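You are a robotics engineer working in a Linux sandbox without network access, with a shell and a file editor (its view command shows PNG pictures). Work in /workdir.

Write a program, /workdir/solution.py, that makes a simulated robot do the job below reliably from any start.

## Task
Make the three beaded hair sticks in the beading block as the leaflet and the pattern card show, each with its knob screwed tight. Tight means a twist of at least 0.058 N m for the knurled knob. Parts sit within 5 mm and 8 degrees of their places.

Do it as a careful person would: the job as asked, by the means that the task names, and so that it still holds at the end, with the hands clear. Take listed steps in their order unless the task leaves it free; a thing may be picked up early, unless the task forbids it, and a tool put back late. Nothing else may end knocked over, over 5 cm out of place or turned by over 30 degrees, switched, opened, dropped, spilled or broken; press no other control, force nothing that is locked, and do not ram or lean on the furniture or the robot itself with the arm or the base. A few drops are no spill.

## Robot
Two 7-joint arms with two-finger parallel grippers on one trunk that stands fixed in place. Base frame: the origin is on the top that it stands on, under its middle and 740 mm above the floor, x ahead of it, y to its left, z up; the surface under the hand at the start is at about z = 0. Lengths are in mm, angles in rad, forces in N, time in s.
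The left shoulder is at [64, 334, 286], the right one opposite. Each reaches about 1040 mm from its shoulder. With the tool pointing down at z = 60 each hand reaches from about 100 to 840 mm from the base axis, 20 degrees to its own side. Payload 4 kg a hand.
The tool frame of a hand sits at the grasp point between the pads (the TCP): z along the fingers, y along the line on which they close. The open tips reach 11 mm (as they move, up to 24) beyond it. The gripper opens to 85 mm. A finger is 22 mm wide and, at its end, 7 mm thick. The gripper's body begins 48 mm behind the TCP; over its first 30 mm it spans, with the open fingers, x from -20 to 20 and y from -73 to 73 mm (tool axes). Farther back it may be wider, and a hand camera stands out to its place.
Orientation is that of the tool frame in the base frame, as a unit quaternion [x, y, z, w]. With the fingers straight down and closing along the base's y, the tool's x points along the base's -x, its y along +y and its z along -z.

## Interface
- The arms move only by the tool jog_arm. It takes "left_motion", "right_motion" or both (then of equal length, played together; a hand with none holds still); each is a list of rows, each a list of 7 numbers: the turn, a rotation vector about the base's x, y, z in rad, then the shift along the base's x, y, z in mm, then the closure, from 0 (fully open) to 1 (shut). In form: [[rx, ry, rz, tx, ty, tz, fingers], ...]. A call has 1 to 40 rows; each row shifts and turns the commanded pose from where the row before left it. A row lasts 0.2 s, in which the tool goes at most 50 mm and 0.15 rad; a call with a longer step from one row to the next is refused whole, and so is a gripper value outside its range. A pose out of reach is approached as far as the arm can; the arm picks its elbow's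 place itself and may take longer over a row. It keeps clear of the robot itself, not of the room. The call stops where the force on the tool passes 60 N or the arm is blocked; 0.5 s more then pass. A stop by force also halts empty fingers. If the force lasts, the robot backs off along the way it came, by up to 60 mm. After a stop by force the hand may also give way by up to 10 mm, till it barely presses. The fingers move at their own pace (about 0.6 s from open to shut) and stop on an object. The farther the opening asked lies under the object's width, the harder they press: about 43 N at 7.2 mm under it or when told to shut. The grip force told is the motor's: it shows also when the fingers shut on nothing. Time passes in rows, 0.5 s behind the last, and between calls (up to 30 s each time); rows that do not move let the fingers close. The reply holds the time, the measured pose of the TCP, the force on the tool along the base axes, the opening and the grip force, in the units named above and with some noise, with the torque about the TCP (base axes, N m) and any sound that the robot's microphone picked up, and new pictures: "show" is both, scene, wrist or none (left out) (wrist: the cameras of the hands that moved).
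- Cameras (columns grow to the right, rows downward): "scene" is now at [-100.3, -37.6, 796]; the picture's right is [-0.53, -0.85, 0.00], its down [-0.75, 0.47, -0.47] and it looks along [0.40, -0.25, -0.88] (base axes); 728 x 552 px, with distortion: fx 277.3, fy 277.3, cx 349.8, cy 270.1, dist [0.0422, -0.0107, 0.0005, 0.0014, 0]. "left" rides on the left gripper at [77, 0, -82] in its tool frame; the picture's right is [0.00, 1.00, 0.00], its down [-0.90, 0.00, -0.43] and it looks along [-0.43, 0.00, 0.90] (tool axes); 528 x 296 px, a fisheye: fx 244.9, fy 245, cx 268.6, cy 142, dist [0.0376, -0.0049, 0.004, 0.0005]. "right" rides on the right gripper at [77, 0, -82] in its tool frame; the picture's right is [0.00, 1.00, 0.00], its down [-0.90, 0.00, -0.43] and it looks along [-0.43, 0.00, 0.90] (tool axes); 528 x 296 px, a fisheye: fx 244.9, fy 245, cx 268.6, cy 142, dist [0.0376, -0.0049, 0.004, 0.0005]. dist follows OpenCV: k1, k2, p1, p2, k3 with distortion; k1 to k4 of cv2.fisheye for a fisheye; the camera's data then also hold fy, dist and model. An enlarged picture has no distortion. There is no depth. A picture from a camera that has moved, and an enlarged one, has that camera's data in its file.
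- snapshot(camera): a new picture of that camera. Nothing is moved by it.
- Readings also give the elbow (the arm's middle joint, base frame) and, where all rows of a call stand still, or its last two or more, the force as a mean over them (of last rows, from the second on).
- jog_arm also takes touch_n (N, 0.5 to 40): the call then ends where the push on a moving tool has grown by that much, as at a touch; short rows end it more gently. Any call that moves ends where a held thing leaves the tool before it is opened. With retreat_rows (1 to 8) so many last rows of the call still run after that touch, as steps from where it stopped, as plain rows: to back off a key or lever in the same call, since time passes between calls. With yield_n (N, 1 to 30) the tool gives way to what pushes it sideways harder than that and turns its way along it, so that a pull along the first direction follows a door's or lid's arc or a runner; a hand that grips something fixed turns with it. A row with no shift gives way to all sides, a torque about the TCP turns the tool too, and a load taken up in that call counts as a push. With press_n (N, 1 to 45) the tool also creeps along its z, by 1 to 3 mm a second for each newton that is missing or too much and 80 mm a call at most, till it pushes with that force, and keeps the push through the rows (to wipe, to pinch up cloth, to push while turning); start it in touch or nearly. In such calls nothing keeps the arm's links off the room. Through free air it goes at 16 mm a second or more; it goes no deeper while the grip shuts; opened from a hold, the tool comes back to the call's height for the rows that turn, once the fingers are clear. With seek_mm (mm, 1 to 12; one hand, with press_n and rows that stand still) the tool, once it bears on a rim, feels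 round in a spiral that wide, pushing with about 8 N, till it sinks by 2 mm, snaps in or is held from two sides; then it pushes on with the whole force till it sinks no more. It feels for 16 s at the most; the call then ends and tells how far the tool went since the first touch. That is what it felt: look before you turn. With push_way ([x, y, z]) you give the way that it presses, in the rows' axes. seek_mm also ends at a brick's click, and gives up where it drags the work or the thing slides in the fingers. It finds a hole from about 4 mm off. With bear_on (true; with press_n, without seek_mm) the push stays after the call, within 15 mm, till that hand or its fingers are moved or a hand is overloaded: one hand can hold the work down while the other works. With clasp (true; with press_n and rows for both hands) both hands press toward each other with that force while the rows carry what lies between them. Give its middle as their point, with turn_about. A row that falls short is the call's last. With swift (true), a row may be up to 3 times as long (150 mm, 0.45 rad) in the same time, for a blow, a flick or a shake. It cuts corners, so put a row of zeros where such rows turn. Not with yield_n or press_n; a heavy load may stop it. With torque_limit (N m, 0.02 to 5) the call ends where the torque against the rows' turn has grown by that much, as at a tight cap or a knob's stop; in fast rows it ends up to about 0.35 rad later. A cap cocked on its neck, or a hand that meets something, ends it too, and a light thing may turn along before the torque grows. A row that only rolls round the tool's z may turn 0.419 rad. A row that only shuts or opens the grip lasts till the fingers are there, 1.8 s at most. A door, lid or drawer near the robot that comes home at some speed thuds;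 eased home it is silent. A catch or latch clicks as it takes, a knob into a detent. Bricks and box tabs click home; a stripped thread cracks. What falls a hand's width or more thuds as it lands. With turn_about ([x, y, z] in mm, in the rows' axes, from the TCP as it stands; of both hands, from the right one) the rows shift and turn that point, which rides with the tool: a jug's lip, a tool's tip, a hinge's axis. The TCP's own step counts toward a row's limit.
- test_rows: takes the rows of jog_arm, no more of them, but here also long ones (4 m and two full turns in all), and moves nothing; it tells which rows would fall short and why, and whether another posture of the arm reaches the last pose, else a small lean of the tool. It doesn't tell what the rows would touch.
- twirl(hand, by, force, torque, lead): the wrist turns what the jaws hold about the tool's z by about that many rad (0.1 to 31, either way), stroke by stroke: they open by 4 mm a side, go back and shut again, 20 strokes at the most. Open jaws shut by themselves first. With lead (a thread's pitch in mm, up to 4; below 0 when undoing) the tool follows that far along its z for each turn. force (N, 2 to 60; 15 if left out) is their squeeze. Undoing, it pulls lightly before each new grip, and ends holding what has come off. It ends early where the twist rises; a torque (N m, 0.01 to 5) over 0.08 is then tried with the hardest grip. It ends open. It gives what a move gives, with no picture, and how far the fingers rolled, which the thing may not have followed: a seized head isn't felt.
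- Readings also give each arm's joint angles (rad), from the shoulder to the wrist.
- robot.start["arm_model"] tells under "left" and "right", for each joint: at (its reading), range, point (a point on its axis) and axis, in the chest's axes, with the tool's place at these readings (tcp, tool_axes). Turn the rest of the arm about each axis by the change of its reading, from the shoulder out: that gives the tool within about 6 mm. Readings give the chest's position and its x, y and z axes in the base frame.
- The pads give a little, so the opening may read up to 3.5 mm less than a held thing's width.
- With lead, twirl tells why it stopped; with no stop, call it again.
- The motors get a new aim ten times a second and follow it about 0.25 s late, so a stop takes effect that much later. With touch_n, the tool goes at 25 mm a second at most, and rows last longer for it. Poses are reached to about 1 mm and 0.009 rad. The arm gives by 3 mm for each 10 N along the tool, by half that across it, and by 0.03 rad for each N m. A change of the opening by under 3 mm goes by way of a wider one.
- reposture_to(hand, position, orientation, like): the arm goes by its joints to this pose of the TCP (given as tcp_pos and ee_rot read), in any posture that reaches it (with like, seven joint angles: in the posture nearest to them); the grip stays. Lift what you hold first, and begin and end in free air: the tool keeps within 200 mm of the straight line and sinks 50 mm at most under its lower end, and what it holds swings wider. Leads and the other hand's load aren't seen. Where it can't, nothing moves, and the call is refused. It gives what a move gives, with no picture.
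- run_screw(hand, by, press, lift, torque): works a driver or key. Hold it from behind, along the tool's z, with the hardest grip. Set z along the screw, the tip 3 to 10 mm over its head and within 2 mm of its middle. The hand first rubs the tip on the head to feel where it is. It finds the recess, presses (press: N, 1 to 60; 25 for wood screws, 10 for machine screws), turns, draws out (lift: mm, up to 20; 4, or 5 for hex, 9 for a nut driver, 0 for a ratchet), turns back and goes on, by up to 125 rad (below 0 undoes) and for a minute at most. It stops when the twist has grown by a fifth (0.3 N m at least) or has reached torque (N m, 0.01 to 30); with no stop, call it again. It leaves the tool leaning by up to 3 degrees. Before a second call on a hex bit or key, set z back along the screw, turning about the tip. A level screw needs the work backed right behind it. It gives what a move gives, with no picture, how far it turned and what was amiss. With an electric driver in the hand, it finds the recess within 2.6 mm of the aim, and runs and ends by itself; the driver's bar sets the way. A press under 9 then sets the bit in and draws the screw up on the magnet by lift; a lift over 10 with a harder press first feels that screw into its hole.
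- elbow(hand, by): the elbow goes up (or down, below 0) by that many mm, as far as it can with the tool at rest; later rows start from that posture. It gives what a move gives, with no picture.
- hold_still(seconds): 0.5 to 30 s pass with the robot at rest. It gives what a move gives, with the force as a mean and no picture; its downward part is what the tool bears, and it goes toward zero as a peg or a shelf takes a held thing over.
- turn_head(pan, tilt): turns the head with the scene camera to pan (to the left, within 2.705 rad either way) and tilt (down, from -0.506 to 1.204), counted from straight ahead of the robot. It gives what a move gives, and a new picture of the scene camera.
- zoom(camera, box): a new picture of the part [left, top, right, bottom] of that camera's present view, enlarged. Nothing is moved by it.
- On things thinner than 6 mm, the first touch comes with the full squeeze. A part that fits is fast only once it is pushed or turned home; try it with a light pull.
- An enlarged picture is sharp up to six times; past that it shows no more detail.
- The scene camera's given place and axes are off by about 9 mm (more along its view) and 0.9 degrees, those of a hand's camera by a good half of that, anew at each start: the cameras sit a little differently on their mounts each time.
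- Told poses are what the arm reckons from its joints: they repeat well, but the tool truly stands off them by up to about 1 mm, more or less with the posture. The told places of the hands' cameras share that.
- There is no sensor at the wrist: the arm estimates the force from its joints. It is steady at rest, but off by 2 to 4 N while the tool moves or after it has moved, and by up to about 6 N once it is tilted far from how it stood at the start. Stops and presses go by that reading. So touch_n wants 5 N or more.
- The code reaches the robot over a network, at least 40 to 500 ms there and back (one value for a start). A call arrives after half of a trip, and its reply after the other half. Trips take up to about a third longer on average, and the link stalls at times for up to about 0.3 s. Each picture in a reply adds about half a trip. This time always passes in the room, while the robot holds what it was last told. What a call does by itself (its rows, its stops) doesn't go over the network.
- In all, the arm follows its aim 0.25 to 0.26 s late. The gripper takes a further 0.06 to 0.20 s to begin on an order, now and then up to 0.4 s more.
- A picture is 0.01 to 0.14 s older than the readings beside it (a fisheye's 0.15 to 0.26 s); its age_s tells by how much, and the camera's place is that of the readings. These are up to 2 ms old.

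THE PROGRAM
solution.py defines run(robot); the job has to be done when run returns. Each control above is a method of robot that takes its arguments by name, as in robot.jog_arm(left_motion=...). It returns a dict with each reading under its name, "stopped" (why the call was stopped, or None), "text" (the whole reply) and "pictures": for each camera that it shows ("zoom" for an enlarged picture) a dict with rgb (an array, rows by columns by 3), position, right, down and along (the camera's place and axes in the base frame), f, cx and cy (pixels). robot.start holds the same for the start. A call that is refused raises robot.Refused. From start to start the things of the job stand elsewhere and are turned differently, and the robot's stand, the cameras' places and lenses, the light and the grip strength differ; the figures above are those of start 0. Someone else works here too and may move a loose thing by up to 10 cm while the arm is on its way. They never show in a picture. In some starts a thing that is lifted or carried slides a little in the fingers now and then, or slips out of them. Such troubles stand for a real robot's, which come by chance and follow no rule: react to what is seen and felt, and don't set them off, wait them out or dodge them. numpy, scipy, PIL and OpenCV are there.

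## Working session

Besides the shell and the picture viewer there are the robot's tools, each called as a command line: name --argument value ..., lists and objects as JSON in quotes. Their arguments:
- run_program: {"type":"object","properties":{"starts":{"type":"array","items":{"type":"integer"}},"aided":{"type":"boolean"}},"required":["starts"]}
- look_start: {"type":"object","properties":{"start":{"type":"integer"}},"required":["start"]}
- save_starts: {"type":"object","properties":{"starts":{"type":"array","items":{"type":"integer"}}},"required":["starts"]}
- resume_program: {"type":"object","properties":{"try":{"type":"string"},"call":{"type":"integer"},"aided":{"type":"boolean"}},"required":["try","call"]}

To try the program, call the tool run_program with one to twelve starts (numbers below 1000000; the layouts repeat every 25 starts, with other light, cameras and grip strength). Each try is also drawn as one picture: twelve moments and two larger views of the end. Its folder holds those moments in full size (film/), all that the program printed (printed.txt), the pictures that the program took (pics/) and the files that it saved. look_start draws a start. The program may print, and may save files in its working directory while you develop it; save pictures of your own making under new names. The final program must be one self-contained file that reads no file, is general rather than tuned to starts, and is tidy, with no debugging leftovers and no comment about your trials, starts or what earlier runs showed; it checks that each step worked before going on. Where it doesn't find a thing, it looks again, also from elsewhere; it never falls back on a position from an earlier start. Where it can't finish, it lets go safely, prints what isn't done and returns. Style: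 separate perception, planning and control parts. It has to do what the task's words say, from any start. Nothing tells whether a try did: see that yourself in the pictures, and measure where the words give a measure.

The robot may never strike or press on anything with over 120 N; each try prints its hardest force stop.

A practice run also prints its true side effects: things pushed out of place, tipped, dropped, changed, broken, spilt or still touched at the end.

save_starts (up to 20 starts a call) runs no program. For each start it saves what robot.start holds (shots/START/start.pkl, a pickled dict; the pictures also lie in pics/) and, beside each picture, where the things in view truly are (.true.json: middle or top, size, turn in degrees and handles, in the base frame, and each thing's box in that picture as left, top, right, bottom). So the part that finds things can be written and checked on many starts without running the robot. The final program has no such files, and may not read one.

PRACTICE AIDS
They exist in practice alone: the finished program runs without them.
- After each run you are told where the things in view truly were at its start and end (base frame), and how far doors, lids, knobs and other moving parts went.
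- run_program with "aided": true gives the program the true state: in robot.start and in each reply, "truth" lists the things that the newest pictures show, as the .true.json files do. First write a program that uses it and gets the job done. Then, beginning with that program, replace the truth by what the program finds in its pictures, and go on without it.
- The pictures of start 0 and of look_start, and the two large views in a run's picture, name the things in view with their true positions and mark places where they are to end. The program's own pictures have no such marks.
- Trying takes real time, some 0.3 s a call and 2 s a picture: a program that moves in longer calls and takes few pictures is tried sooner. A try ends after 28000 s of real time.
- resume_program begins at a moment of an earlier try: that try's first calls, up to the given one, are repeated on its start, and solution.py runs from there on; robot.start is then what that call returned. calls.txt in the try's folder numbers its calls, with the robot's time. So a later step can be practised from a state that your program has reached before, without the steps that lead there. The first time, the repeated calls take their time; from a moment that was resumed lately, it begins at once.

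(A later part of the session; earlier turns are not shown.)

```bash
cd /workdir; cat dev/src/41_job.py
```

```text
def persist(station, step, tries):
    """Do a step, and again in other ways for as long as it runs into trouble."""
    station.shunned.clear()
    for attempt in range(1, tries + 1):
        try:
            return step()
        except Trouble as trouble:
            if attempt == tries:
                raise
            print(f"trying again: {trouble}")
            for hand in (station.left, station.right):
                hand.has_lost_load()
    return None


def pick_up(station, hand, plan, widths, load):
    """From the near stage of a plan: go in, grip, and come out again.  Gives the thing's pose in the tool."""
    hover, near, grip = plan.way
    try:
        short = hand.feel_to(grip, 5, 8)
        if short > 2.5:
            short = hand.feel_to(grip, 2, 6)
        if short > 2.5:
            station.shun(plan)
            raise Trouble("something is in the way of the fingers")
        if not hand.grip(*widths):
            hand.open_to(plan.opening)
            raise Trouble("the fingers did not shut on what they went for")
        off = carry(inverse(hand.pose), grip[:3, 3]) * (1, 0, 1)
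        hand.load = load
        return moved(plan.held, off)
    finally:
        hand.glide(near, hover, step=30)


class Sticks:
    """The left hand's work: it takes a stick by the collar and stands it in a hole."""

    def __init__(self, station, survey):
        self.station, self.survey, self.hand = station, survey, station.left
        self.held = self.taken_from = None

    def stand(self, stack):
        if self.hand.load is None:
            stick = self.choose()
            try:
                self.take(stick, stack)
            except Blocked:
                stick.is_awkward = True
                raise
        self.insert(stack)

    def choose(self):
        """The middle stick first, which makes room for the hand; then the one by the right arm."""
        bench = self.station.bench
        if len(bench.sticks) < bench.empty_holes or all(stick.is_awkward for stick in bench.sticks):
            self.survey.search_sticks()
        row = sorted((stick for stick in bench.sticks if not stick.is_awkward),
                     key=lambda stick: apart(stick.pose[:3, 3], self.station.right.arm.shoulder))
        if not row:
            raise Trouble("no stick is to be seen")
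        return row[1 if len(row) > 2 else 0]

    def take(self, stick, stack):
        station, hand = self.station, self.hand
        inserting = station.planner(hand, stick)

        @functools.lru_cache(maxsize=None)
        def standing_cost(lean):
            held = frame((-5, 0, 16), (0, 1, 0), (math.cos(lean), 0, math.sin(lean)))
            return next((plan.cost for plan in standing_plans(inserting, stack.hole, held)), None)

        def plans(rise=0.0):
            return stick_grasp_plans(station.planner(hand, stick), moved(stick.pose, rise * UP), standing_cost)

        views = []
        for stage, rise in enumerate((max(CRADLE_HEIGHT - stick.pose[2, 3], 0), 0)):
            station.reach(hand, plans(rise), stage, stick)
            views.append(hand.close_up(carry(stick.pose, [(0, 0, POINT * (1 - 0.6 * stage)), (0, 0, TIP)]), 15))
            if (pose := measure_stick(stick, views)) is None:
                station.bench.sticks.remove(stick)
                raise Trouble("the stick is not where it was")
            stick.pose, stick.seen_from = pose, views[-1].eye
        plan = station.reach(hand, plans(), 1, stick)
        try:
            self.held = pick_up(station, hand, plan, (2 * COLLAR, 2 * COLLAR), stick_box(plan.held))
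        finally:
            if hand.load is not None:
                station.bench.sticks.remove(stick)
                self.taken_from = stick.pose

    def insert(self, stack):
        station, hand = self.station, self.hand
        self.survey.rest(station.right)
        for nudge in [(0, 0, 0), (0, 0, 0), (3, 0, 0), (-3, 0, 0), (0, 3, 0), (0, -3, 0)]:
            station.reach(hand, standing_plans(station.planner(hand), stack.hole, self.held), 1)
            self.measure()
            plan = station.reach(hand, standing_plans(station.planner(hand), stack.hole + nudge, self.held), 1)
            _, above, seated, *away = plan.way
            stack.standing = self.goes_in(seated)
            if stack.standing or hand.has_lost_load():
                hand.open_to(plan.opening)
                hand.glide(*away, step=25)
                break
            hand.glide(above, step=20)
        stack.standing = stack.standing or hand.load is None and self.has_dropped_in(stack)
        if not stack.standing:
            raise Trouble("the stick is not in its hole")

    def goes_in(self, seated):
        """Lower the stick, and tell whether it went down to the hole's bottom without leaving the fingers."""
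        try:
            left = self.hand.feel_to(moved(seated, 10 * UP), 3.5, 10) + 10
            return left < HOLE_DEPTH - 15 and self.hand.feel_to(seated, 1.5, 10) < 7
        except Trouble:
            return False

    def has_dropped_in(self, stack):
        return measure_tip(self.station.right.close_up(stack.tip, 20), stack.hole, stack.bare) is not None

    def measure(self):
        """Find how the stick sits in the fingers, from the hand's own camera and from the side."""
        hand = self.hand
        own = hand.look()
        ends = carry(hand.pose @ self.held, [(0, 0, POINT), (0, 0, TIP)])
        fit = measure_held_stick(self.held, hand.pose, [own, self.station.right.close_up(ends, 25)])
        if fit.quality > 0.25:
            self.held, hand.load = fit.pose, stick_box(fit.pose)

    def put_back(self):
        grip = moved(self.taken_from @ inverse(self.held), UP)
        plan = self.station.planner(self.hand, None).plan(approach(grip)[:2], STICK_OPENING)
        self.station.reach(self.hand, filter(None, [plan]), 1)
        self.hand.feel_to(grip, 3, 8)
        self.hand.open_to(STICK_OPENING)
        self.hand.glide(plan.way[0])


class Picker:
    """A hand's work on the table: it takes a bead or a knob, stands it on a free spot, or pushes it."""

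    def __init__(self, station, survey, hand):
        self.station, self.survey, self.hand = station, survey, hand
        self.colour = self.held = None

    @property
    def shape(self):
        return KIT[self.colour]

    def examine(self, part, plan, views):
        """Add a close view of a part, and bring its pose up to date."""
        bench, wanted = self.station.bench, part.colour
        views.append(self.hand.close_up(part.place, 25))
        found = measure_part(part, views, bench.mat)
        if found is None:
            bench.forget(part)
            self.hand.glide(plan.way[0])
            self.survey.note_parts_around([self.hand.look(), self.hand.close_up(part.place, 125)], part.place, 140)
            if any(apart(other.place, part.place) < 8 for other in bench.parts):
                self.station.shun(plan)
            raise Trouble(f"the {wanted} part is not where it was")
        part.colour, part.fit = found
        part.place = part.fit.place
        self.survey.note_parts_around(views[-1:], part.place, 60)
        if part.colour != wanted:
            raise Trouble(f"the part is {part.colour}, not {wanted}")

    def take(self, part):
        """Pick a part up, and tell whether it stood upright and is held square."""
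        station, hand, views = self.station, self.hand, []
        plan = station.reach(hand, look_plans(station.planner(hand, part), part.place, 28.0), 0, part)
        for _ in range(2):
            self.examine(part, plan, views)
            plan = station.reach(hand, grasp_plans(station.planner(hand, part), part.fit), 1, part)
        shape, centre = part.shape, plan.held[:3, 3]
        load = Box.rod(centre - UP, centre + UP, shape.radius)
        try:
            self.held = pick_up(station, hand, plan, (min(shape.width, plan.opening - 12), plan.opening - 7), load)
            self.colour = part.colour
        finally:
            if hand.load is not None:
                station.bench.forget(part)
        return is_upright(part.fit.pose) and plan.way[-1][2, 2] < -0.995 and is_square(shape, self.held)

    def put_down(self):
        station, hand = self.station, self.hand
        if hand.load is None:
            return
        planner = station.planner(hand)
        spots = free_spots(station.bench, planner, station.right.arm, hand.pose[:3, 3])
        lean = math.atan2(hand.pose[2, 0], -hand.pose[2, 2])
        plan = station.reach(hand, laying_plans(planner, spots, self.shape, self.held, lean, hand.opening + 12), 1)
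        try:
            if hand.feel_to(plan.way[2], 2, 6) > 2.5:
                hand.feel_to(moved(plan.way[2], UP), 1, 8)
            hand.open_to(plan.opening)
            station.bench.parts.append(Part(self.colour, carry(hand.pose, self.held[:3, 3]), votes=100))
        finally:
            hand.glide(plan.way[0], step=25)

    def push(self, part):
        """Push a part to where the fingers have more room round it."""
        station, hand = self.station, self.hand
        plan = station.reach(hand, pushing_plans(station.planner(hand, part), part), 1, part)
        hover, near, start, end = plan.way
        station.shun(plan)
        if hand.feel_to(start, 5, 8) < 2.5:
            pushed = max(PUSH - hand.feel_to(end, 3, 8), 0)
            part.place, part.fit = part.place + pushed * unit(step_between(start, end)[0]), None
            hand.glide(start, step=20)
        hand.glide(near, hover, step=30)


class Supply:
    """Gets a bead or a knob into the right hand so that it stands upright in the fingers.

    A part that lies, leans or can be taken only at a slant is first stood on a free spot;
    the left hand does that for one which the right hand cannot get at.  One that neither
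    hand can grip is pushed out of its corner.
    """

    def __init__(self, station, survey):
        self.station, self.survey = station, survey
        self.picker, self.helper = Picker(station, survey, station.right), Picker(station, survey, station.left)

    def fetch(self, colour):
        for _ in range(6):
            if self.go_for(colour):
                return
        raise Trouble(f"a {colour} part will not stand upright")

    def go_for(self, colour):
        """Work on a part by the first means for which there is room; tell whether it is now ready in the hand."""
        for means, picker in itertools.product((Picker.take, Picker.push), (self.picker, self.helper)):
            other = self.helper if picker is self.picker else self.picker
            other.put_down()
            self.survey.rest(other.hand)
            picker.put_down()
            part = self.choose(colour)
            try:
                return means(picker, part) and picker is self.picker
            except Blocked:
                pass
        self.station.bench.forget(part)
        raise Trouble(f"neither hand can get at the {colour} part")

    def choose(self, colour):
        bench = self.station.bench
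        if all(part.colour != colour for part in bench.parts):
            self.survey.search_parts()
        same = [part for part in bench.parts if alike(part.colour, colour) and (part.colour == colour or not part.fit)]
        if not same:
            raise Trouble(f"no {colour} part is to be seen")
        return max(same, key=lambda part: (part.colour == colour, part.votes))
```

```bash
cd /workdir; cat dev/src/42_build.py dev/src/43_run.py
```

```text
class Threading:
    """The right hand's work on a stick: it brings a bead or a knob down the pin."""
    NUDGES = [(0, 0), (0, 0), (1.1, 0), (-1.1, 0), (0, 0), (0, 1.1), (0, -1.1)]

    def __init__(self, station, survey, supply):
        self.station, self.survey, self.supply = station, survey, supply
        self.picker, self.hand = supply.picker, station.right

    def come_over(self, stack, stage):
        shape, station = self.picker.shape, self.station
        plans = threading_plans(station.planner(self.hand, stack), station.bench, stack, shape,
                                self.picker.held, shape.width + 8)
        return station.reach(self.hand, plans, stage, stack)

    def sight(self, stack, facing):
        """Bring the held part's pose up to date, and give the pin's tip, both from one picture."""
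        hand, picker, shape = self.hand, self.picker, self.picker.shape
        for rise in (CLEARANCE, CLEARANCE + 10):
            hand.glide(over_pin(shape, picker.held, facing, stack.tip - 4 * heading(facing), rise))
            view = hand.close_up([stack.tip, carry(hand.pose, picker.held[:3, 3])], 12)
            fit = measure_held(shape, picker.held, hand.pose, view)
            if fit.quality > 0.3:
                picker.held = fit.pose
            if abs(picker.held[2, 2]) < math.cos(0.3):
                raise Trouble(f"the {picker.colour} part sits askew in the fingers")
            if (tip := measure_tip(view, stack.hole, stack.bare)) is not None:
                return tip
        raise Trouble("the pin's tip is not to be seen")

    def sunk(self, stack, tool):
        """How far the held part's underside is below the pin's tip at a pose of the tool."""
        return stack.tip[2] + self.picker.shape.height / 2 - carry(tool, self.picker.held[:3, 3])[2]

    def note_rest(self, stack, tool):
        """Where the held part has rested on the pin's tip shows how high it really sits in the fingers."""
        self.picker.held = moved(self.picker.held, self.sunk(stack, tool) * tool[2, :3])

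    def put_on(self, stack, plan, enough):
        """Get the held part onto the pin: `enough` mm lower than where it would rest on the tip."""
        hand, picker, shape = self.hand, self.picker, self.picker.shape
        facing, depth, has_touched = azimuth(plan.way[1][:3, 0]), self.sunk(stack, plan.way[2]), False
        try:
            for nudge in self.NUDGES:
                tip = self.sight(stack, facing) + carry(frame((0, 0, 0), heading(facing)), (*nudge, 0))
                hand.line_up(over_pin(shape, picker.held, facing, tip, 5))
                bottom = moved(hand.aim, -(depth + 5) * UP)
                hand.feel_to(bottom, 1.0 if shape is KNOB else 2.2, 6)
                if (sunk := self.sunk(stack, hand.pose)) > enough:
                    if shape is not KNOB and depth - sunk > 8:
                        hand.feel_to(bottom, 2.2, 8)
                    return
                if sunk < 0 or not has_touched:
                    self.note_rest(stack, hand.pose)
                has_touched = True
                hand.glide(moved(hand.aim, 12 * UP))
            raise Trouble(f"the {picker.colour} part does not go onto the pin")
        except Trouble:
            self.station.shun(plan)
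            self.rise(plan)
            raise

    def rise(self, plan):
        """Straight up from the stick; fingers that have lost their part must not take the pin along."""
        if self.hand.has_lost_load():
            self.hand.open_to(plan.opening)
        self.hand.glide(moved(self.hand.aim, (plan.way[0][2, 3] - self.hand.aim[2, 3]) * UP), step=25)

    def add_bead(self, stack):
        colour, seat = stack.wanted[stack.beads], stack.seat
        self.supply.fetch(colour)
        plan = self.come_over(stack, 0)
        try:
            self.put_on(stack, plan, enough=6)
        except Trouble:
            if not self.has_fallen_on(stack):
                raise
        self.hand.open_to(plan.opening)
        stack.beads += 1
        self.rise(plan)
        if not self.is_on_pin(stack, seat) and self.is_left_over(colour):
            stack.beads -= 1
            raise Trouble(f"the {colour} bead is not on its stick")

    def is_on_pin(self, stack, seat):
        """Whether the part that was taken last is to be seen on a stick, resting at that height."""
        shape = self.picker.shape
        view = self.hand.close_up(at_height(stack.hole, seat + shape.height / 2), 20)
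        return is_shown(locate(shape, upright_poses(shape, stack.hole, seat), [view], 8), self.picker.colour, view)

    def has_fallen_on(self, stack):
        """Whether the part has slipped out of the fingers and come to its place all the same."""
        return self.hand.load is None and self.is_on_pin(stack, stack.seat)

    def is_left_over(self, colour):
        """Whether the table holds more beads of a colour than it did without this one."""
        def count():
            return sum(part.colour == colour and part.is_sure for part in self.station.bench.parts)

        before = count()
        self.survey.search_parts()
        return count() > before


class Screwing:
    """Both hands' work: the left holds the stick, which would spin in its hole, and the right turns the knob."""
    ROLL, ROWS, STROKES = 0.41, 12, 8
    STROKE_END = -ROLL * ROWS / 2
    TWIST = 1.3 * TIGHT
    # The twist in N m that the stick withstands for each newton of the grip, and of a push against its hole.
    GRIP_HOLD, HOLE_HOLD = 0.003, 0.002
    WIDE, LOOSE, LIGHT = KNOB.width + 22, KNOB.width + 5, KNOB.width - 2.4
    # Where the knob waits for the left hand: low, and far from the table's edge.
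    WAITING = [(270, -30, 90, facing) for facing in range(-90, 91, 30)]

    def __init__(self, station, survey, threading):
        self.station, self.survey, self.threading = station, survey, threading
        self.picker, self.turner, self.holder = threading.picker, station.right, station.left

    def add_knob(self, stack):
        station = self.station
        if not stack.capped and (self.turner.load is None or self.picker.shape is not KNOB):
            self.threading.supply.fetch("brass")
        if not station.go_to(self.turner, *self.WAITING, opening=self.turner.opening):
            self.survey.rest(self.turner)
        behind = azimuth(station.bench.block[:3, 1]) + deg(15)
        hold = station.reach(self.holder, holding_plans(station.planner(self.holder, stack), stack, behind), 1, stack)
        try:
            if self.holder.feel_to(hold.way[2], 5, 10) > 5:
                station.shun(hold)
                raise Trouble("something is in the way of the left hand")
            self.screw_on(stack, hold)
        finally:
            self.holder.ease()
            self.holder.open_to(hold.opening)
            self.survey.rest(self.turner)
            self.holder.glide(hold.way[1], hold.way[0], step=25)

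    def screw_on(self, stack, hold):
        plan = self.threading.come_over(stack, 0)
        try:
            if stack.capped:
                self.hold(hold)
            else:
                self.start(stack, plan, hold)
            self.brace(1.25 * self.TWIST - self.GRIP_HOLD * self.holder.squeeze)
            self.run_down(stack)
            self.tighten(stack)
            knob, views = self.find_knob(stack)
            gap = measure_gap(stack.hole, knob, KIT[stack.wanted[-1]], views)
        finally:
            if stack.capped:
                self.turner.open_to(plan.opening)
            self.threading.rise(plan)
            stack.capped = stack.capped or self.threading.has_fallen_on(stack)
        stack.tight = gap < THREAD_RUN / 2
        if not stack.tight:
            raise Trouble("the knob is not down on its beads")

    def hold(self, plan):
        if not self.holder.grip(7, 7):
            self.station.shun(plan)
            raise Trouble("the left hand has no hold of the stick")

    def brace(self, missing):
        """Where the grip holds too little twist, let the friction in the hole make up what is missing."""
        if missing > 0:
            self.turner.open_to(self.WIDE)
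            self.holder.bear(min(missing / self.HOLE_HOLD, 20))

    def start(self, stack, plan, hold):
        """Put the knob on while the stick can still give way; then right the stick, hold it and turn once."""
        hand = self.turner
        self.threading.put_on(stack, plan, enough=1.8)
        rested = hand.pose
        hand.glide(moved(hand.aim, at_height(stack.hole - carry(hand.pose, self.picker.held[:3, 3]), 0)), step=1.5)
        self.hold(hold)
        stack.capped = True
        axis = frame(carry(hand.aim, self.picker.held[:3, 3]))
        hand.glide(*(moved(axis, -self.lead(turn) * UP, -turn * UP) @ inverse(axis) @ hand.aim
                     for turn in np.arange(0.13, max(hand.joints[6] - self.STROKE_END, 1), 0.13)))
        if not self.resists_pull():
            stack.capped = False
            self.threading.note_rest(stack, rested)
            raise Trouble("the knob has not caught its thread")

    def resists_pull(self):
        hand, start = self.turner, self.turner.aim
        if hand.feel_to(moved(start, 10 * UP), 1, 7) < 4:
            return False
        hand.glide(start)
        return True

    @staticmethod
    def lead(turn):
        return turn / (2 * math.pi) * THREAD_PITCH

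    def find_knob(self, stack):
        """The knob's middle, and the views of it from two sides; the wrist is left at a stroke's end."""
        hand, views = self.turner, []
        hand.open_to(self.WIDE)
        for angle in (self.STROKE_END + 1.6, self.STROKE_END):
            turn = angle - hand.joints[6]
            count = math.ceil(abs(turn) / self.ROLL + 1e-6)
            hand.jog([[*(-turn / count * hand.aim[:3, 2]), 0, 0, 0, hand.closure]] * count)
            views.append(hand.close_up(stack.tip, 18))
        if (knob := measure_knob(stack.hole, stack.seat, views)) is None:
            stack.capped = False
            raise Trouble("the knob is not on its stick")
        return knob, views

    def centre_on_knob(self, stack):
        """Bring the open fingers round the knob, with their tips above the beads."""
        hand = self.turner
        place = at_height(self.find_knob(stack)[0], stack.seat + finger_reach(KNOB.width) + 4.5)
        hand.line_up(tool_pose(place, azimuth(hand.aim[:3, 0])))

    def run_down(self, stack):
        """Spin the knob down its thread with a grip so light that it slips once the knob is seated."""
        hand = self.turner
        self.centre_on_knob(stack)
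        loose, light, lead = hand.closure_for(self.LOOSE), hand.closure_for(self.LIGHT), self.lead(self.ROLL)
        stroke = ([[0, 0, self.ROLL, 0, 0, lead, loose]] * self.ROWS + [[0, 0, 0, 0, 0, 0, light]]
                  + [[0, 0, -self.ROLL, 0, 0, -lead, light]] * self.ROWS + [[0, 0, 0, 0, 0, 0, loose]])
        for _ in range(self.STROKES):
            if stopped := hand.jog(stroke):
                raise Trouble(f"the right hand was stopped: {stopped}")

    def withstands(self, by):
        """Turn the knob on with a firm grip, and tell whether it held out against the whole twist."""
        return "twist" in (self.turner.twirl(by=by, force=60, torque=self.TWIST, lead=THREAD_PITCH) or "")

    def tighten(self, stack):
        """Turn until the twist is reached, and try it once more.  If the stick turns along, brace it harder."""
        for missing in (0, 0, 0.016, 0.012):
            if missing:
                self.brace(missing)
                self.centre_on_knob(stack)
            if self.withstands(3.5) and self.withstands(1):
                return
        raise Trouble("the knob does not get tight")


class Job:
    """The leaflet's steps in their order: the sticks, the beads layer by layer, then the knobs."""

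    def __init__(self, robot):
        self.station = station = Station(robot)
        self.survey = Survey(station)
        self.sticks, self.supply = Sticks(station, self.survey), Supply(station, self.survey)
        self.threading = Threading(station, self.survey, self.supply)
        self.screwing = Screwing(station, self.survey, self.threading)

    @property
    def stacks(self):
        return self.station.bench.stacks if self.station.bench else []

    def build(self):
        station = self.station
        persist(station, self.survey.run, 2)
        for stack in sorted(self.stacks, key=lambda stack: -apart(stack.hole, station.left.arm.shoulder)):
            persist(station, functools.partial(self.sticks.stand, stack), 6)
        for _ in range(BEADS_PER_STICK):
            for stack in self.stacks:
                persist(station, functools.partial(self.threading.add_bead, stack), 8)
        for stack in self.stacks:
            persist(station, functools.partial(self.screwing.add_knob, stack), 8)

    def clear_away(self):
        """Lay down what the hands still hold, and take them away from the work."""
        station = self.station
        has_sticks = all(stack.standing for stack in self.stacks)
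        for hand, lay_down in ((station.left, self.supply.helper.put_down if has_sticks else self.sticks.put_back),
                               (station.right, self.supply.picker.put_down)):
            try:
                if hand.load is not None:
                    persist(station, lay_down, 2)
                if station.bench:
                    self.survey.rest(hand)
            except (Trouble, station.robot.Refused) as trouble:
                print(f"the {hand.side} hand stays where it is: {trouble}")

    def report(self):
        if not self.stacks:
            print("not done: none of the sticks is begun")
        for number, stack in enumerate(self.stacks, 1):
            undone = stack.undone()
            print(f"stick {number} is not done: {', '.join(undone)}" if undone else f"stick {number} is done")


def run(robot):
    job = Job(robot)
    try:
        job.build()
    except (Trouble, robot.Refused) as trouble:
        print(f"giving up: {trouble}")
    job.clear_away()
    job.report()
```

```bash
cd /workdir; cat dev/src/40_survey.py dev/src/13_model.py
```

```text
# ======================================================================================
# The job
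# ======================================================================================

class Survey:
    """Looks the bench over.  Its stations are tool poses about the block: x, y, z, facing, lean."""
    BOARD_STATIONS = [(370, -90, 340, -90, -20), (190, -90, 340, -90, -20), (10, -90, 340, -90, -20)]
    TABLE_STATIONS = [(20, -150, 330, -90), (370, -150, 330, -90), (370, 20, 330, 90), (20, 20, 330, 90)]
    STICK_STATION = (-130, 10, 330, 0)
    HOLE_STATIONS = {"right": [(10, 0, 200, 90), (0, 0, 130, 90), (20, 0, 150, 0), (10, -10, 130, -80),
                               (20, -30, 200, -80)],
                     "left": [(-60, 10, 190, -55), (-60, 10, 170, 0, 20), (-40, 0, 130, 0, 45), (-30, 10, 150, 55, 10)]}
    SHIFTS = [(0, 0, 0), (60, -30, 20), (-50, -50, 40)]
    REST = {"left": [(-380, 290, 430, 0), (-450, 250, 450, 0)],
            "right": [(90, -150, 200, -90, -35), (120, -150, 240, -90, -30)]}

    def __init__(self, station):
        self.station = station
        self.left, self.right = station.left, station.right
        self.shifts = itertools.cycle(self.SHIFTS)

    @property
    def bench(self):
        return self.station.bench

    def visit(self, hand, stations, shift=(0, 0, 0)):
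        """Go to each station that can be reached, and pause there."""
        for station in stations:
            if self.station.go_to(hand, (*np.add(station[:3], shift), *station[3:])):
                yield station

    def rest(self, hand):
        if not self.station.go_to(hand, *self.REST[hand.side], opening=60):
            raise Trouble(f"the {hand.side} hand cannot get out of the way")

    def run(self):
        """Find everything, and read the pattern."""
        self.station.bench = bench = Bench(self.find_block())
        for hand in (self.left, self.right):
            hand.glide(moved(hand.aim, np.clip(380 - hand.aim[2, 3], 0, 80) * UP))
        self.rest(self.left)
        board_views = self.find_boards()
        views = self.scan_table()
        wide_views = [view for view in board_views + views if view.fisheye]
        bench.block = self.calibrate(self.right, wide_views, doubt=20)
        if len(boards := find_boards(board_views)) == 2:
            bench.boards = boards
        holes = carry(bench.block, HOLES if numbered_forwards(wide_views, bench.block) else HOLES[::-1])
        bench.stacks = [Stack(at_height(hole, BLOCK_SIZE[2]), wanted)
                        for hole, wanted in zip(holes, self.read_card(board_views))]
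        self.rest(self.right)
        stick_views = [self.left.look() for _ in self.visit(self.left, [self.STICK_STATION])]
        self.calibrate(self.left, stick_views, doubt=0.7)
        self.note_sticks(stick_views + views)
        bench.cradle = [stick.cradle() for stick in bench.sticks]
        self.note_parts(views)

    def find_block(self):
        robot, ahead = self.station.robot, (400, -100)
        pictures = itertools.chain(
            robot.start["pictures"].values(),
            (robot.turn_head(pan=pan, tilt=tilt)["pictures"]["scene"] for tilt in (1.1, 0.8) for pan in (-0.8, -0.2, 0.4)))
        for picture in pictures:
            if (block := find_block(View(picture, np.eye(4)), ahead, 650)) is not None:
                return block
        raise Trouble("the beading block is not to be seen")

    def find_boards(self):
        views = []
        for shift in self.SHIFTS:
            views += [self.right.look() for _ in self.visit(self.right, self.BOARD_STATIONS[::-1], shift)]
            self.bench.boards = find_boards(views)
            if len(self.bench.boards) == 2:
                return views
        raise Trouble("the leaflet and the pattern card are not both to be seen")

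    def read_card(self, views):
        for shift in [*self.SHIFTS, None]:
            if pattern := find_pattern(views, self.bench.boards):
                return pattern
            if shift:
                views = [view for _ in self.visit(self.right, self.BOARD_STATIONS, shift) for view in self.right.scan()]
        raise Trouble("the pattern card cannot be read")

    def calibrate(self, hand, far_views, doubt):
        """Find how the hand's camera sits, from the block's holes; give the block's frame."""
        bench, views = self.bench, []
        if doubt > 1 and (block := find_block(far_views[-1], bench.block[:3, 3], 170)) is not None:
            bench.block = block
        for shift in self.SHIFTS:
            views += [hand.look() for _ in self.visit(hand, self.HOLE_STATIONS[hand.side], np.multiply(shift, 0.4))]
            if (block := calibrate(far_views + views, bench.block, doubt)) is not None:
                return block
        raise Trouble(f"the {hand.side} camera does not make out the block's holes")

    def note_sticks(self, views):
        bench, views = self.bench, [view for view in views if view.fisheye]
        solids = [board.box() for board in bench.boards] + [box for stack in bench.stacks for box in stack.solids()]
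        bench.sticks = []
        for view in views:
            if len(bench.sticks) < bench.empty_holes:
                bench.sticks += [stick for stick in spot_sticks(view, views, bench.area(2), solids)
                                 if not any(map(stick.is_near, bench.sticks))]

    def hiding_things(self):
        columns = self.left.arm.column() + self.right.arm.column()
        return [self.bench.block_box(), *self.bench.tall_things(), *HEAD_STAND, *columns]

    def note_parts(self, views):
        bench = self.bench
        bench.mat = bench.mat or find_mat([view for view in views if view.fisheye], bench.area(1.5))
        parts = spot_parts(views, bench.area(1.5), self.hiding_things(), bench.mat)
        bench.parts = [part for part in parts if part.votes > 1 or part.is_sure]

    def note_parts_around(self, views, place, reach):
        area = grid(frame(at_height(place, 0)), (-reach, reach), (-reach, reach), 1.5)
        self.bench.note(part for part in spot_parts(views, area, self.hiding_things(), self.bench.mat)
                        if part.is_sure or part.votes > 1)

    def scan_table(self):
        """Views of the whole table, from other places each time."""
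        shift = next(self.shifts)
        return [view for _ in self.visit(self.right, self.TABLE_STATIONS, shift) for view in self.right.scan()]

    def search_parts(self):
        """Look for all parts again; one that has fallen may also be on the block."""
        bench, views = self.bench, self.scan_table()
        self.note_parts(views)
        bench.note(part for part in spot_parts(views, bench.block_top(1.5), self.hiding_things(), None)
                   if part.votes > 1 and bench.block_box().distance(at_height(part.place, 20)) < 0)

    def search_sticks(self):
        self.rest(self.left)
        views = self.scan_table()
        self.rest(self.right)
        near_views = [self.left.look() for _ in self.visit(self.left, [self.STICK_STATION], next(self.shifts))]
        self.note_sticks(near_views + views)
        self.note_parts(views)


# ---- What is known of the bench ------------------------------------------------------

@dataclass(eq=False)
class Stack:
    """A hole of the block, and what has been built in it."""
    hole: np.ndarray
    wanted: tuple = ()
    standing: bool = False
    beads: int = 0
    capped: bool = False
    tight: bool = False

    @property
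    def tip(self):
        return at_height(self.hole, tip_height(self.hole))

    @property
    def bare(self):
        """The length of pin above the beads."""
        return TIP - COLLAR - sum(KIT[colour].height for colour in self.wanted[:self.beads])

    @property
    def seat(self):
        """The height at which the next part comes to rest."""
        return self.tip[2] - self.bare

    def solids(self):
        """The stick is loose in its hole, so these leave room for its lean."""
        collar = self.tip - (TIP - COLLAR) * UP
        top = self.tip + (6 if self.capped else -6) * UP
        return [Box.rod(self.hole, collar, 8), Box.rod(collar, top, 15)] if self.standing else []

    def undone(self):
        """What is still to do here, in words."""
        beads = [f"the {colour} bead is not on" for colour in self.wanted[self.beads:]]
        return ["it is not in the block"] * (not self.standing) + beads + ["its knob is not tight"] * (not self.tight)


@dataclass
class Bench:
    block: np.ndarray
    stacks: list = field(default_factory=list)
    boards: list = field(default_factory=list)
    mat: Mat = None
    parts: list = field(default_factory=list)
    sticks: list = field(default_factory=list)
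    cradle: list = field(default_factory=list)

    SPAN = (-450, 680), (-320, 300)

    @property
    def empty_holes(self):
        return sum(not stack.standing for stack in self.stacks)

    def area(self, step):
        return grid(self.block, *self.SPAN, step)

    def pose(self, x, y, z, facing, lean=0):
        """A tool pose in the block's frame, with its angles in degrees."""
        return self.block @ tool_pose((x, y, z), deg(facing), deg(lean))

    def table(self):
        return Box.spanning(self.block, (-1500, -1500, -100), (1500, 1500, 0))

    def block_top(self, step):
        return grid(moved(self.block, BLOCK_SIZE[2] * UP), *np.outer(BLOCK_SIZE[:2] / 2 + 10, (-1, 1)), step)

    def block_box(self):
        return Box(moved(self.block, BLOCK_SIZE[2] / 2 * UP), BLOCK_SIZE / 2, pad=0.5)

    def tall_things(self, but=None):
        """What can hide a part, other than the block.  Until both boards are found, all behind it may be one."""
        feet = Box(moved(self.block, 2.5 * UP), (BLOCK_SIZE[0] / 2 + 22, 11, 2.5), pad=2)
        solids = [feet, *(board.box() for board in self.boards)]
        if len(self.boards) < 2:
            solids.append(Box.spanning(self.block, (-450, 130, 0), (700, 450, 280)))
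        solids += [solid for stack in self.stacks if stack is not but for solid in stack.solids()]
        solids += [stick.box() for stick in self.sticks if stick is not but]
        return solids + ([] if but in self.sticks and self.in_cradle(but) else self.cradle)

    def in_cradle(self, stick):
        middle = at_height(carry(stick.pose, (0, 0, POINT / 2)), CRADLE_HEIGHT)
        return any(box.distance(middle) < 0 for box in self.cradle)

    def obstacles(self, but=None):
        """All that a hand keeps clear of, other than the table, the mat and the block."""
        pegs = [Box.rod(peg - 2 * UP, peg + 2 * UP, 2.5) for peg in (self.mat.pegs if self.mat else ())]
        parts = [part.box() for part in self.parts if part is not but and part.is_sure]
        return self.tall_things(but) + pegs + parts

    def note(self, parts):
        """Add the parts that are not known yet."""
        self.parts += [part for part in parts if all(apart(part.place, known.place) > 14 for known in self.parts)]

    def forget(self, part):
        self.parts = [known for known in self.parts if known is not part]
```

```bash
cd /workdir; cat dev/src/12_parts.py
```

```text
# ---- Beads and knobs -----------------------------------------------------------------

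@dataclass(eq=False)
class Part:
    """A bead or knob on the table.  `fit` is its pose, once it has been seen from near by."""
    colour: str
    place: np.ndarray
    votes: int = 1
    fit: Fit = None

    @property
    def shape(self):
        return KIT[self.colour]

    @property
    def is_sure(self):
        """From afar, marks on the pale table can pass for a white bead, and the block's grain for brass."""
        return self.fit is not None or not self.is_on_block and (self.colour != "white" or self.votes > 2)

    @property
    def is_on_block(self):
        return self.place[2] > BLOCK_SIZE[2]

    def box(self):
        return Box.rod(self.place - UP, self.place + UP, self.shape.radius + (1 if self.fit else 2.5))


def in_plain_sight(eye, point, solids):
    way = point + np.linspace(0, 0.85, 60)[:, None] * (eye - point)
    return all(solid.distance(way).min() > 0 for solid in solids)


def coloured_spots(rgb, step):
    """Colour and pixels of each patch that has a part's size."""
    hue, saturation, value = hsv(smooth(rgb, 0.7))
    for names, (middle, spread) in FAMILIES.items():
        strong = saturation > (0.42 if names == GOLDEN else 0.3)
        mask = (np.abs(wrap(hue - middle, 360)) < spread) & strong & (value > 0.15)
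        mask = cv2.morphologyEx(np.uint8(mask), cv2.MORPH_CLOSE, np.ones((3, 3), np.uint8))
        for patch in blobs(mask):
            sides = sorted(cv2.minAreaRect(np.float32(np.column_stack(patch) * step))[1])
            if 70 < len(patch[0]) * step ** 2 < 650 and sides[0] > 8 and sides[1] < 36:
                yield hue_name(hue[patch]), patch


def white_spots(rgb, step, on_mat):
    """A white bead shows as a dark hole in a ring that is bright all round."""
    _, saturation, value = hsv(rgb)
    ring, value = ring_kernel(5, 6.5, step), smooth(value, 1 / step)
    level, tint = (cv2.filter2D(channel, -1, ring) for channel in (value, saturation))
    around = cv2.filter2D(value, -1, ring_kernel(13, 18, step))
    hole = (cv2.erode(value, np.uint8(ring > 0)) - value) / (level + 0.01)
    hole *= (tint < 0.22) & (level > 0.35) & (level > around * np.where(on_mat, 1.1, 0.92))
    return [("white", ([row], [column])) for row, column in peaks(hole, 0.05, 8)]


def spot_parts(views, area, solids, mat):
    """The parts that the views show on a level grid of points, best attested first."""
    points, step, floor = area + 10 * UP, norm(area[0, 1] - area[0, 0]), area[0, 0, 2]
    on_mat = mat.box.distance(area) < 1 if mat else False
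    groups = []
    for view in views:
        rgb = view.sample(points)
        for colour, patch in [*coloured_spots(rgb, step), *white_spots(rgb, step, on_mat)]:
            point = points[patch].mean(0)
            if unit(view.eye - point)[2] < 0.6 or not in_plain_sight(view.eye, point, solids):
                continue
            top = floor + (9 if colour == "white" else 7) + (MAT_HEIGHT if mat and mat.inside(point) > 0 else 0)
            point = view.on_level(view.project(point), top)
            group = next((group for group in groups
                          if alike(group[0][0], colour) and apart(group[0][1], point) < 13), None)
            if group is None:
                groups.append(group := [])
            group.append((colour, point))
    parts = []
    for group in sorted(groups, key=lambda group: (group[0][0] == "white", -len(group))):
        colours, places = zip(*group)
        part = Part(max(colours, key=colours.count), np.median(places, axis=0), len(group))
        is_free = all(solid.distance(at_height(part.place, floor + 3)) > 0 for solid in solids)
        if is_free and all(apart(part.place, other.place) > 12 for other in parts):
            parts.append(part)
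    return sorted(parts, key=lambda part: -part.votes)


def upright_poses(shape, place, floor):
    return [(frame(at_height(place, floor + shape.height / 2), heading(spin)), LEVEL + turning(UP))
            for spin in np.arange(0, shape.pitch - 0.1, 0.2)]


def resting_poses(shape, part, mat):
    """Each way that a shape can rest at a part's place, with the freedoms that it then has."""
    place = part.place
    depth = mat.inside(place) if mat else -100
    floors = [0.0] * bool(depth < 3) + [MAT_HEIGHT] * bool(depth > -6)
    for floor in [BLOCK_SIZE[2]] if part.is_on_block else floors:
        yield from upright_poses(shape, place, floor)
        for way in np.arange(0, math.pi * (2 if shape.has_top else 1), 0.2):
            yield frame(at_height(place, floor + shape.width / 2), UP, heading(way)), LEVEL + turning(UP)
    if -shape.radius - 3 < depth < 4:
        hinge = np.cross(mat.inward(place), UP)
        for slope in (0.35, 0.6, 0.85):
            height = shape.width / 2 * math.sin(slope) + shape.height / 2 * (math.cos(slope) - 1)
            for pose, _ in upright_poses(shape, place, height):
                pose = moved(pose, turn=hinge * slope)
                yield pose, LEVEL + turning(hinge) + sliding(UP) + turning(pose[:3, 2]) * (not shape.is_round)


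def locate(shape, guesses, views, reach):
    """The best fit to all views, from pairs of a rough pose and its freedoms."""
    rough = []
    for pose, freedoms in guesses:
        pose = sweep(shape, pose, views[-1], reach).pose
        rough.append((sum(sweep(shape, pose, view, 1).evidence for view in views), pose, freedoms))
    rough.sort(key=lambda entry: -entry[0])
    return best_of(refine(shape, pose, views, freedoms) for _, pose, freedoms in rough[:5])


def colour_at(view, place, radius):
    disc = grid(frame(place, view.pose[:3, 0], view.eye - place), (-radius, radius), (-radius, radius), 0.5)
    return colour_of(view.sample(disc))


def is_shown(fit, colour, view):
    """Whether a view has both the edges and the colour of a fit."""
    return sweep(fit.shape, fit.pose, view, 1).quality > 0.24 and alike(colour, colour_at(view, fit.place, 6))


def measure_part(part, views, mat):
    """The part's colour and pose from close views, or None if it is not at its place."""
    fits = {colour: locate(KIT[colour], resting_poses(KIT[colour], part, mat), views, 3 if part.fit else 8)
            for colour in KIT if alike(colour, part.colour)}
    colour = max(fits, key=lambda name: fits[name].evidence + 4 * (name == part.colour))
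    return (colour, fits[colour]) if is_shown(fits[colour], colour, views[-1]) else None


def measure_held(shape, expected, tool, view):
    """A held part's pose in the tool's frame.  Between the pads it can only slide and swing."""
    pose, hinge = tool @ expected, tool[:3, 1]
    ahead = unit(np.cross(hinge, pose[:3, 2]))

    def fit_with(swings, freedoms):
        slides = [moved(pose, ahead * k, hinge * swing) for k in np.arange(-7, 7.1, 0.5) for swing in swings]
        rough = max(slides, key=lambda trial: sweep(shape, trial, view, 0).evidence - 0.5 * norm(trial - pose))
        return refine(shape, rough, [view], sliding(ahead, hinge) + freedoms, stiffness=0.3)

    straight, swung = fit_with([0], []), fit_with(np.arange(-0.3, 0.31, 0.1), turning(hinge))
    fit = swung if swung.quality > straight.quality + 0.06 else straight
    return Fit(shape, inverse(tool) @ fit.pose, fit.found, fit.sought)


# ---- Sticks --------------------------------------------------------------------------

@dataclass(eq=False)
class Stick:
    """A lying stick.  Until it is seen from near by, its place is unsure along the line of sight."""
    pose: np.ndarray
    seen_from: np.ndarray
    is_awkward: bool = False

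    def box(self):
        return stick_box(self.pose, 8)

    def at_level(self, height):
        """The level pose at that height which is on the line of sight."""
        place, sight = self.pose[:3, 3], self.pose[:3, 3] - self.seen_from
        return frame(place + sight * (height - place[2]) / sight[2], UP, at_height(self.pose[:3, 2], 0))

    def is_near(self, other):
        return abs(self.pose[:3, 2] @ other.pose[:3, 2]) > 0.9 and other.box().distance(self.pose[:3, 3]) < 16

    def cradle(self):
        """The piece of the cradle under its shaft."""
        on_table = frame(at_height(self.pose[:3, 3], 0), UP, at_height(self.pose[:3, 2], 0))
        return Box.spanning(on_table, (0, -28, POINT), (24, 28, 0), pad=4)


def stick_box(pose, radius=COLLAR):
    return Box.rod(*carry(pose, [(0, 0, POINT), (0, 0, TIP)]), radius)


def line_strength(image, way, length, middles):
    """How far lines at `middles` pixels along `way` all stand out from both their sides."""
    def nearby(source, distance, direction):
        return np.roll(source, np.round(-distance * heading(direction)[:2]).astype(int), (1, 0))

    line = np.mean([nearby(image, k, way) for k in np.linspace(-length / 2, length / 2, 9)], axis=0)
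    line -= np.maximum(nearby(line, 4, way + math.pi / 2), nearby(line, 4, way - math.pi / 2))
    return np.min([nearby(line, middle, way) for middle in middles], axis=0)


def spot_sticks(view, others, area, solids):
    """The lying sticks in a view, each a dark line that goes on as a golden one.  Other views tell their height."""
    points, step = area + 14 * UP, norm(area[0, 1] - area[0, 0])
    hue, saturation, value = hsv(view.sample(points))
    dark = smooth(-np.log(value + 0.1) / 2, 0.6)
    gold = smooth(saturation * (np.abs(hue - HUES["brass"] - 3) < 10) * (value > 0.2), 0.6)
    ways = np.arange(0, 2 * math.pi, deg(3))
    scores = np.array([np.minimum(line_strength(dark, way, 30 / step, np.array([-75, -48, -21]) / step),
                                  line_strength(gold, way, 24 / step, np.array([18, 50]) / step))
                       for way in ways])
    row = frame((0, 0, 0), area[0, 1] - area[0, 0])
    sticks = []
    for at in peaks(scores.max(0), 0.06, 4)[:12]:
        way = carry(row, heading(ways[scores[:, at[0], at[1]].argmax()]))
        stick = Stick(frame(points[at], UP, way), view.eye)
        if in_plain_sight(view.eye, points[at], solids) and not any(map(stick.is_near, sticks)):
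            ends = carry(stick.pose, [(0, 0, POINT), (0, 0, TIP)])
            helpers = [other for other in others if other is not view and other.shows(ends, 10).all()]
            stick.pose = measure_stick(stick, helpers + [view])
            if stick.pose is not None:
                stick.pose = stick.at_level(np.clip(stick.pose[2, 3], COLLAR, CRADLE_HEIGHT))
                sticks.append(stick)
    return sticks


def shows_pin(pose, view):
    """Whether a golden line stands out from its surroundings where a stick has its pin."""
    across = unit(np.cross(pose[:3, 2], view.eye - pose[:3, 3]))
    line = carry(pose, [(0, 0, z) for z in range(15, 56, 4)])
    hue, saturation, _ = hsv(view.sample(line + np.array([-8, 8, -1, 0, 1])[:, None, None] * across))
    return (abs(np.median(hue[2:]) - HUES["brass"] - 3) < 8
            and np.median(saturation[2:].max(0) - saturation[:2].max(0)) > 0.1)


def measure_stick(stick, views):
    """A lying stick's pose, in its cradle or on the table, or None if it is not there."""
    along = unit(at_height(stick.pose[:3, 2], 0))
    rising = (sliding(UP) + turning(np.cross(UP, along), by=0.015)) * (len(views) > 1)
    guesses = [(moved(stick.at_level(height), slide * along, swing * UP), LEVEL + turning(UP, by=0.015) + rising)
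               for height in (CRADLE_HEIGHT, COLLAR) for slide in (-4, 6, 16) for swing in np.arange(-0.06, 0.07, 0.03)]
    fit = locate(STICK, guesses, views, 7)
    is_there = sweep(STICK, fit.pose, views[-1], 1).quality > 0.24 and shows_pin(fit.pose, views[-1])
    return fit.pose if is_there else None


def measure_held_stick(expected, tool, views):
    """A held stick's pose in the tool's frame."""
    pose = tool @ expected
    along, hinge = pose[:3, 2], tool[:3, 1]
    across = np.cross(hinge, along)
    slides = [moved(pose, along * k + across * m, hinge * swing)
              for k in np.arange(-9, 9.1, 1.5) for m in (0, -3, 3) for swing in np.arange(-0.18, 0.19, 0.045)]
    slides.sort(key=lambda trial: norm(trial - pose) - sum(sweep(STICK, trial, view, 0).evidence for view in views))
    freedoms = sliding(along, across, hinge) + turning(hinge, across, by=0.012)
    fit = best_of(refine(STICK, trial, views, freedoms, stiffness=0.3) for trial in [pose, *slides[:3]])
    return Fit(STICK, inverse(tool) @ fit.pose, fit.found, fit.sought)


def tip_height(hole):
    return hole[2] - HOLE_DEPTH + TIP - POINT


def measure_tip(view, hole, bare):
    """The tip of the stick that stands loosely in a hole, with `bare` mm of its pin showing."""
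    pin = Shape([(radius, z - TIP) for radius, z in [(PIN_END[0][0], TIP - min(bare, 25)), *PIN_END]])
    place = at_height(hole, tip_height(hole))
    for reach in (8, 1.5):
        place = sweep(pin, frame(place, z=place - hole), view, reach).place
    fit = refine(pin, frame(place, z=place - hole), [view], LEVEL)
    golden = colour_at(view, fit.place - 3 * UP, 1.5) in GOLDEN
    return fit.place if fit.quality > 0.38 and golden else None


def measure_knob(hole, seat, views):
    """The knob on the stick in a hole, at most its thread's run above its seat, or None if it is not there."""
    guesses = [(frame(at_height(hole, seat + KNOB.height / 2 + gap)), LEVEL + sliding(UP))
               for gap in np.linspace(0, THREAD_RUN, 4)]
    fit = locate(KNOB, guesses, views, 10)
    return fit.place if is_shown(fit, "brass", views[-1]) else None


def measure_gap(hole, knob, bead, views):
    """How far a knob stands above the top bead, whose shape is given."""
    axis, closed = unit(knob - hole), (KNOB.height + bead.height) / 2
    knob = refine(KNOB, frame(knob, z=axis), views, LEVEL + sliding(UP)).place
    guesses = [(frame(knob - (closed + gap) * axis, pose[:3, 0], axis), freedoms + sliding(UP))
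               for gap in np.linspace(0, THREAD_RUN, 3) for pose, freedoms in upright_poses(bead, knob, 0)]
    return (knob - locate(bead, guesses, views, 1).place) @ axis - closed
```

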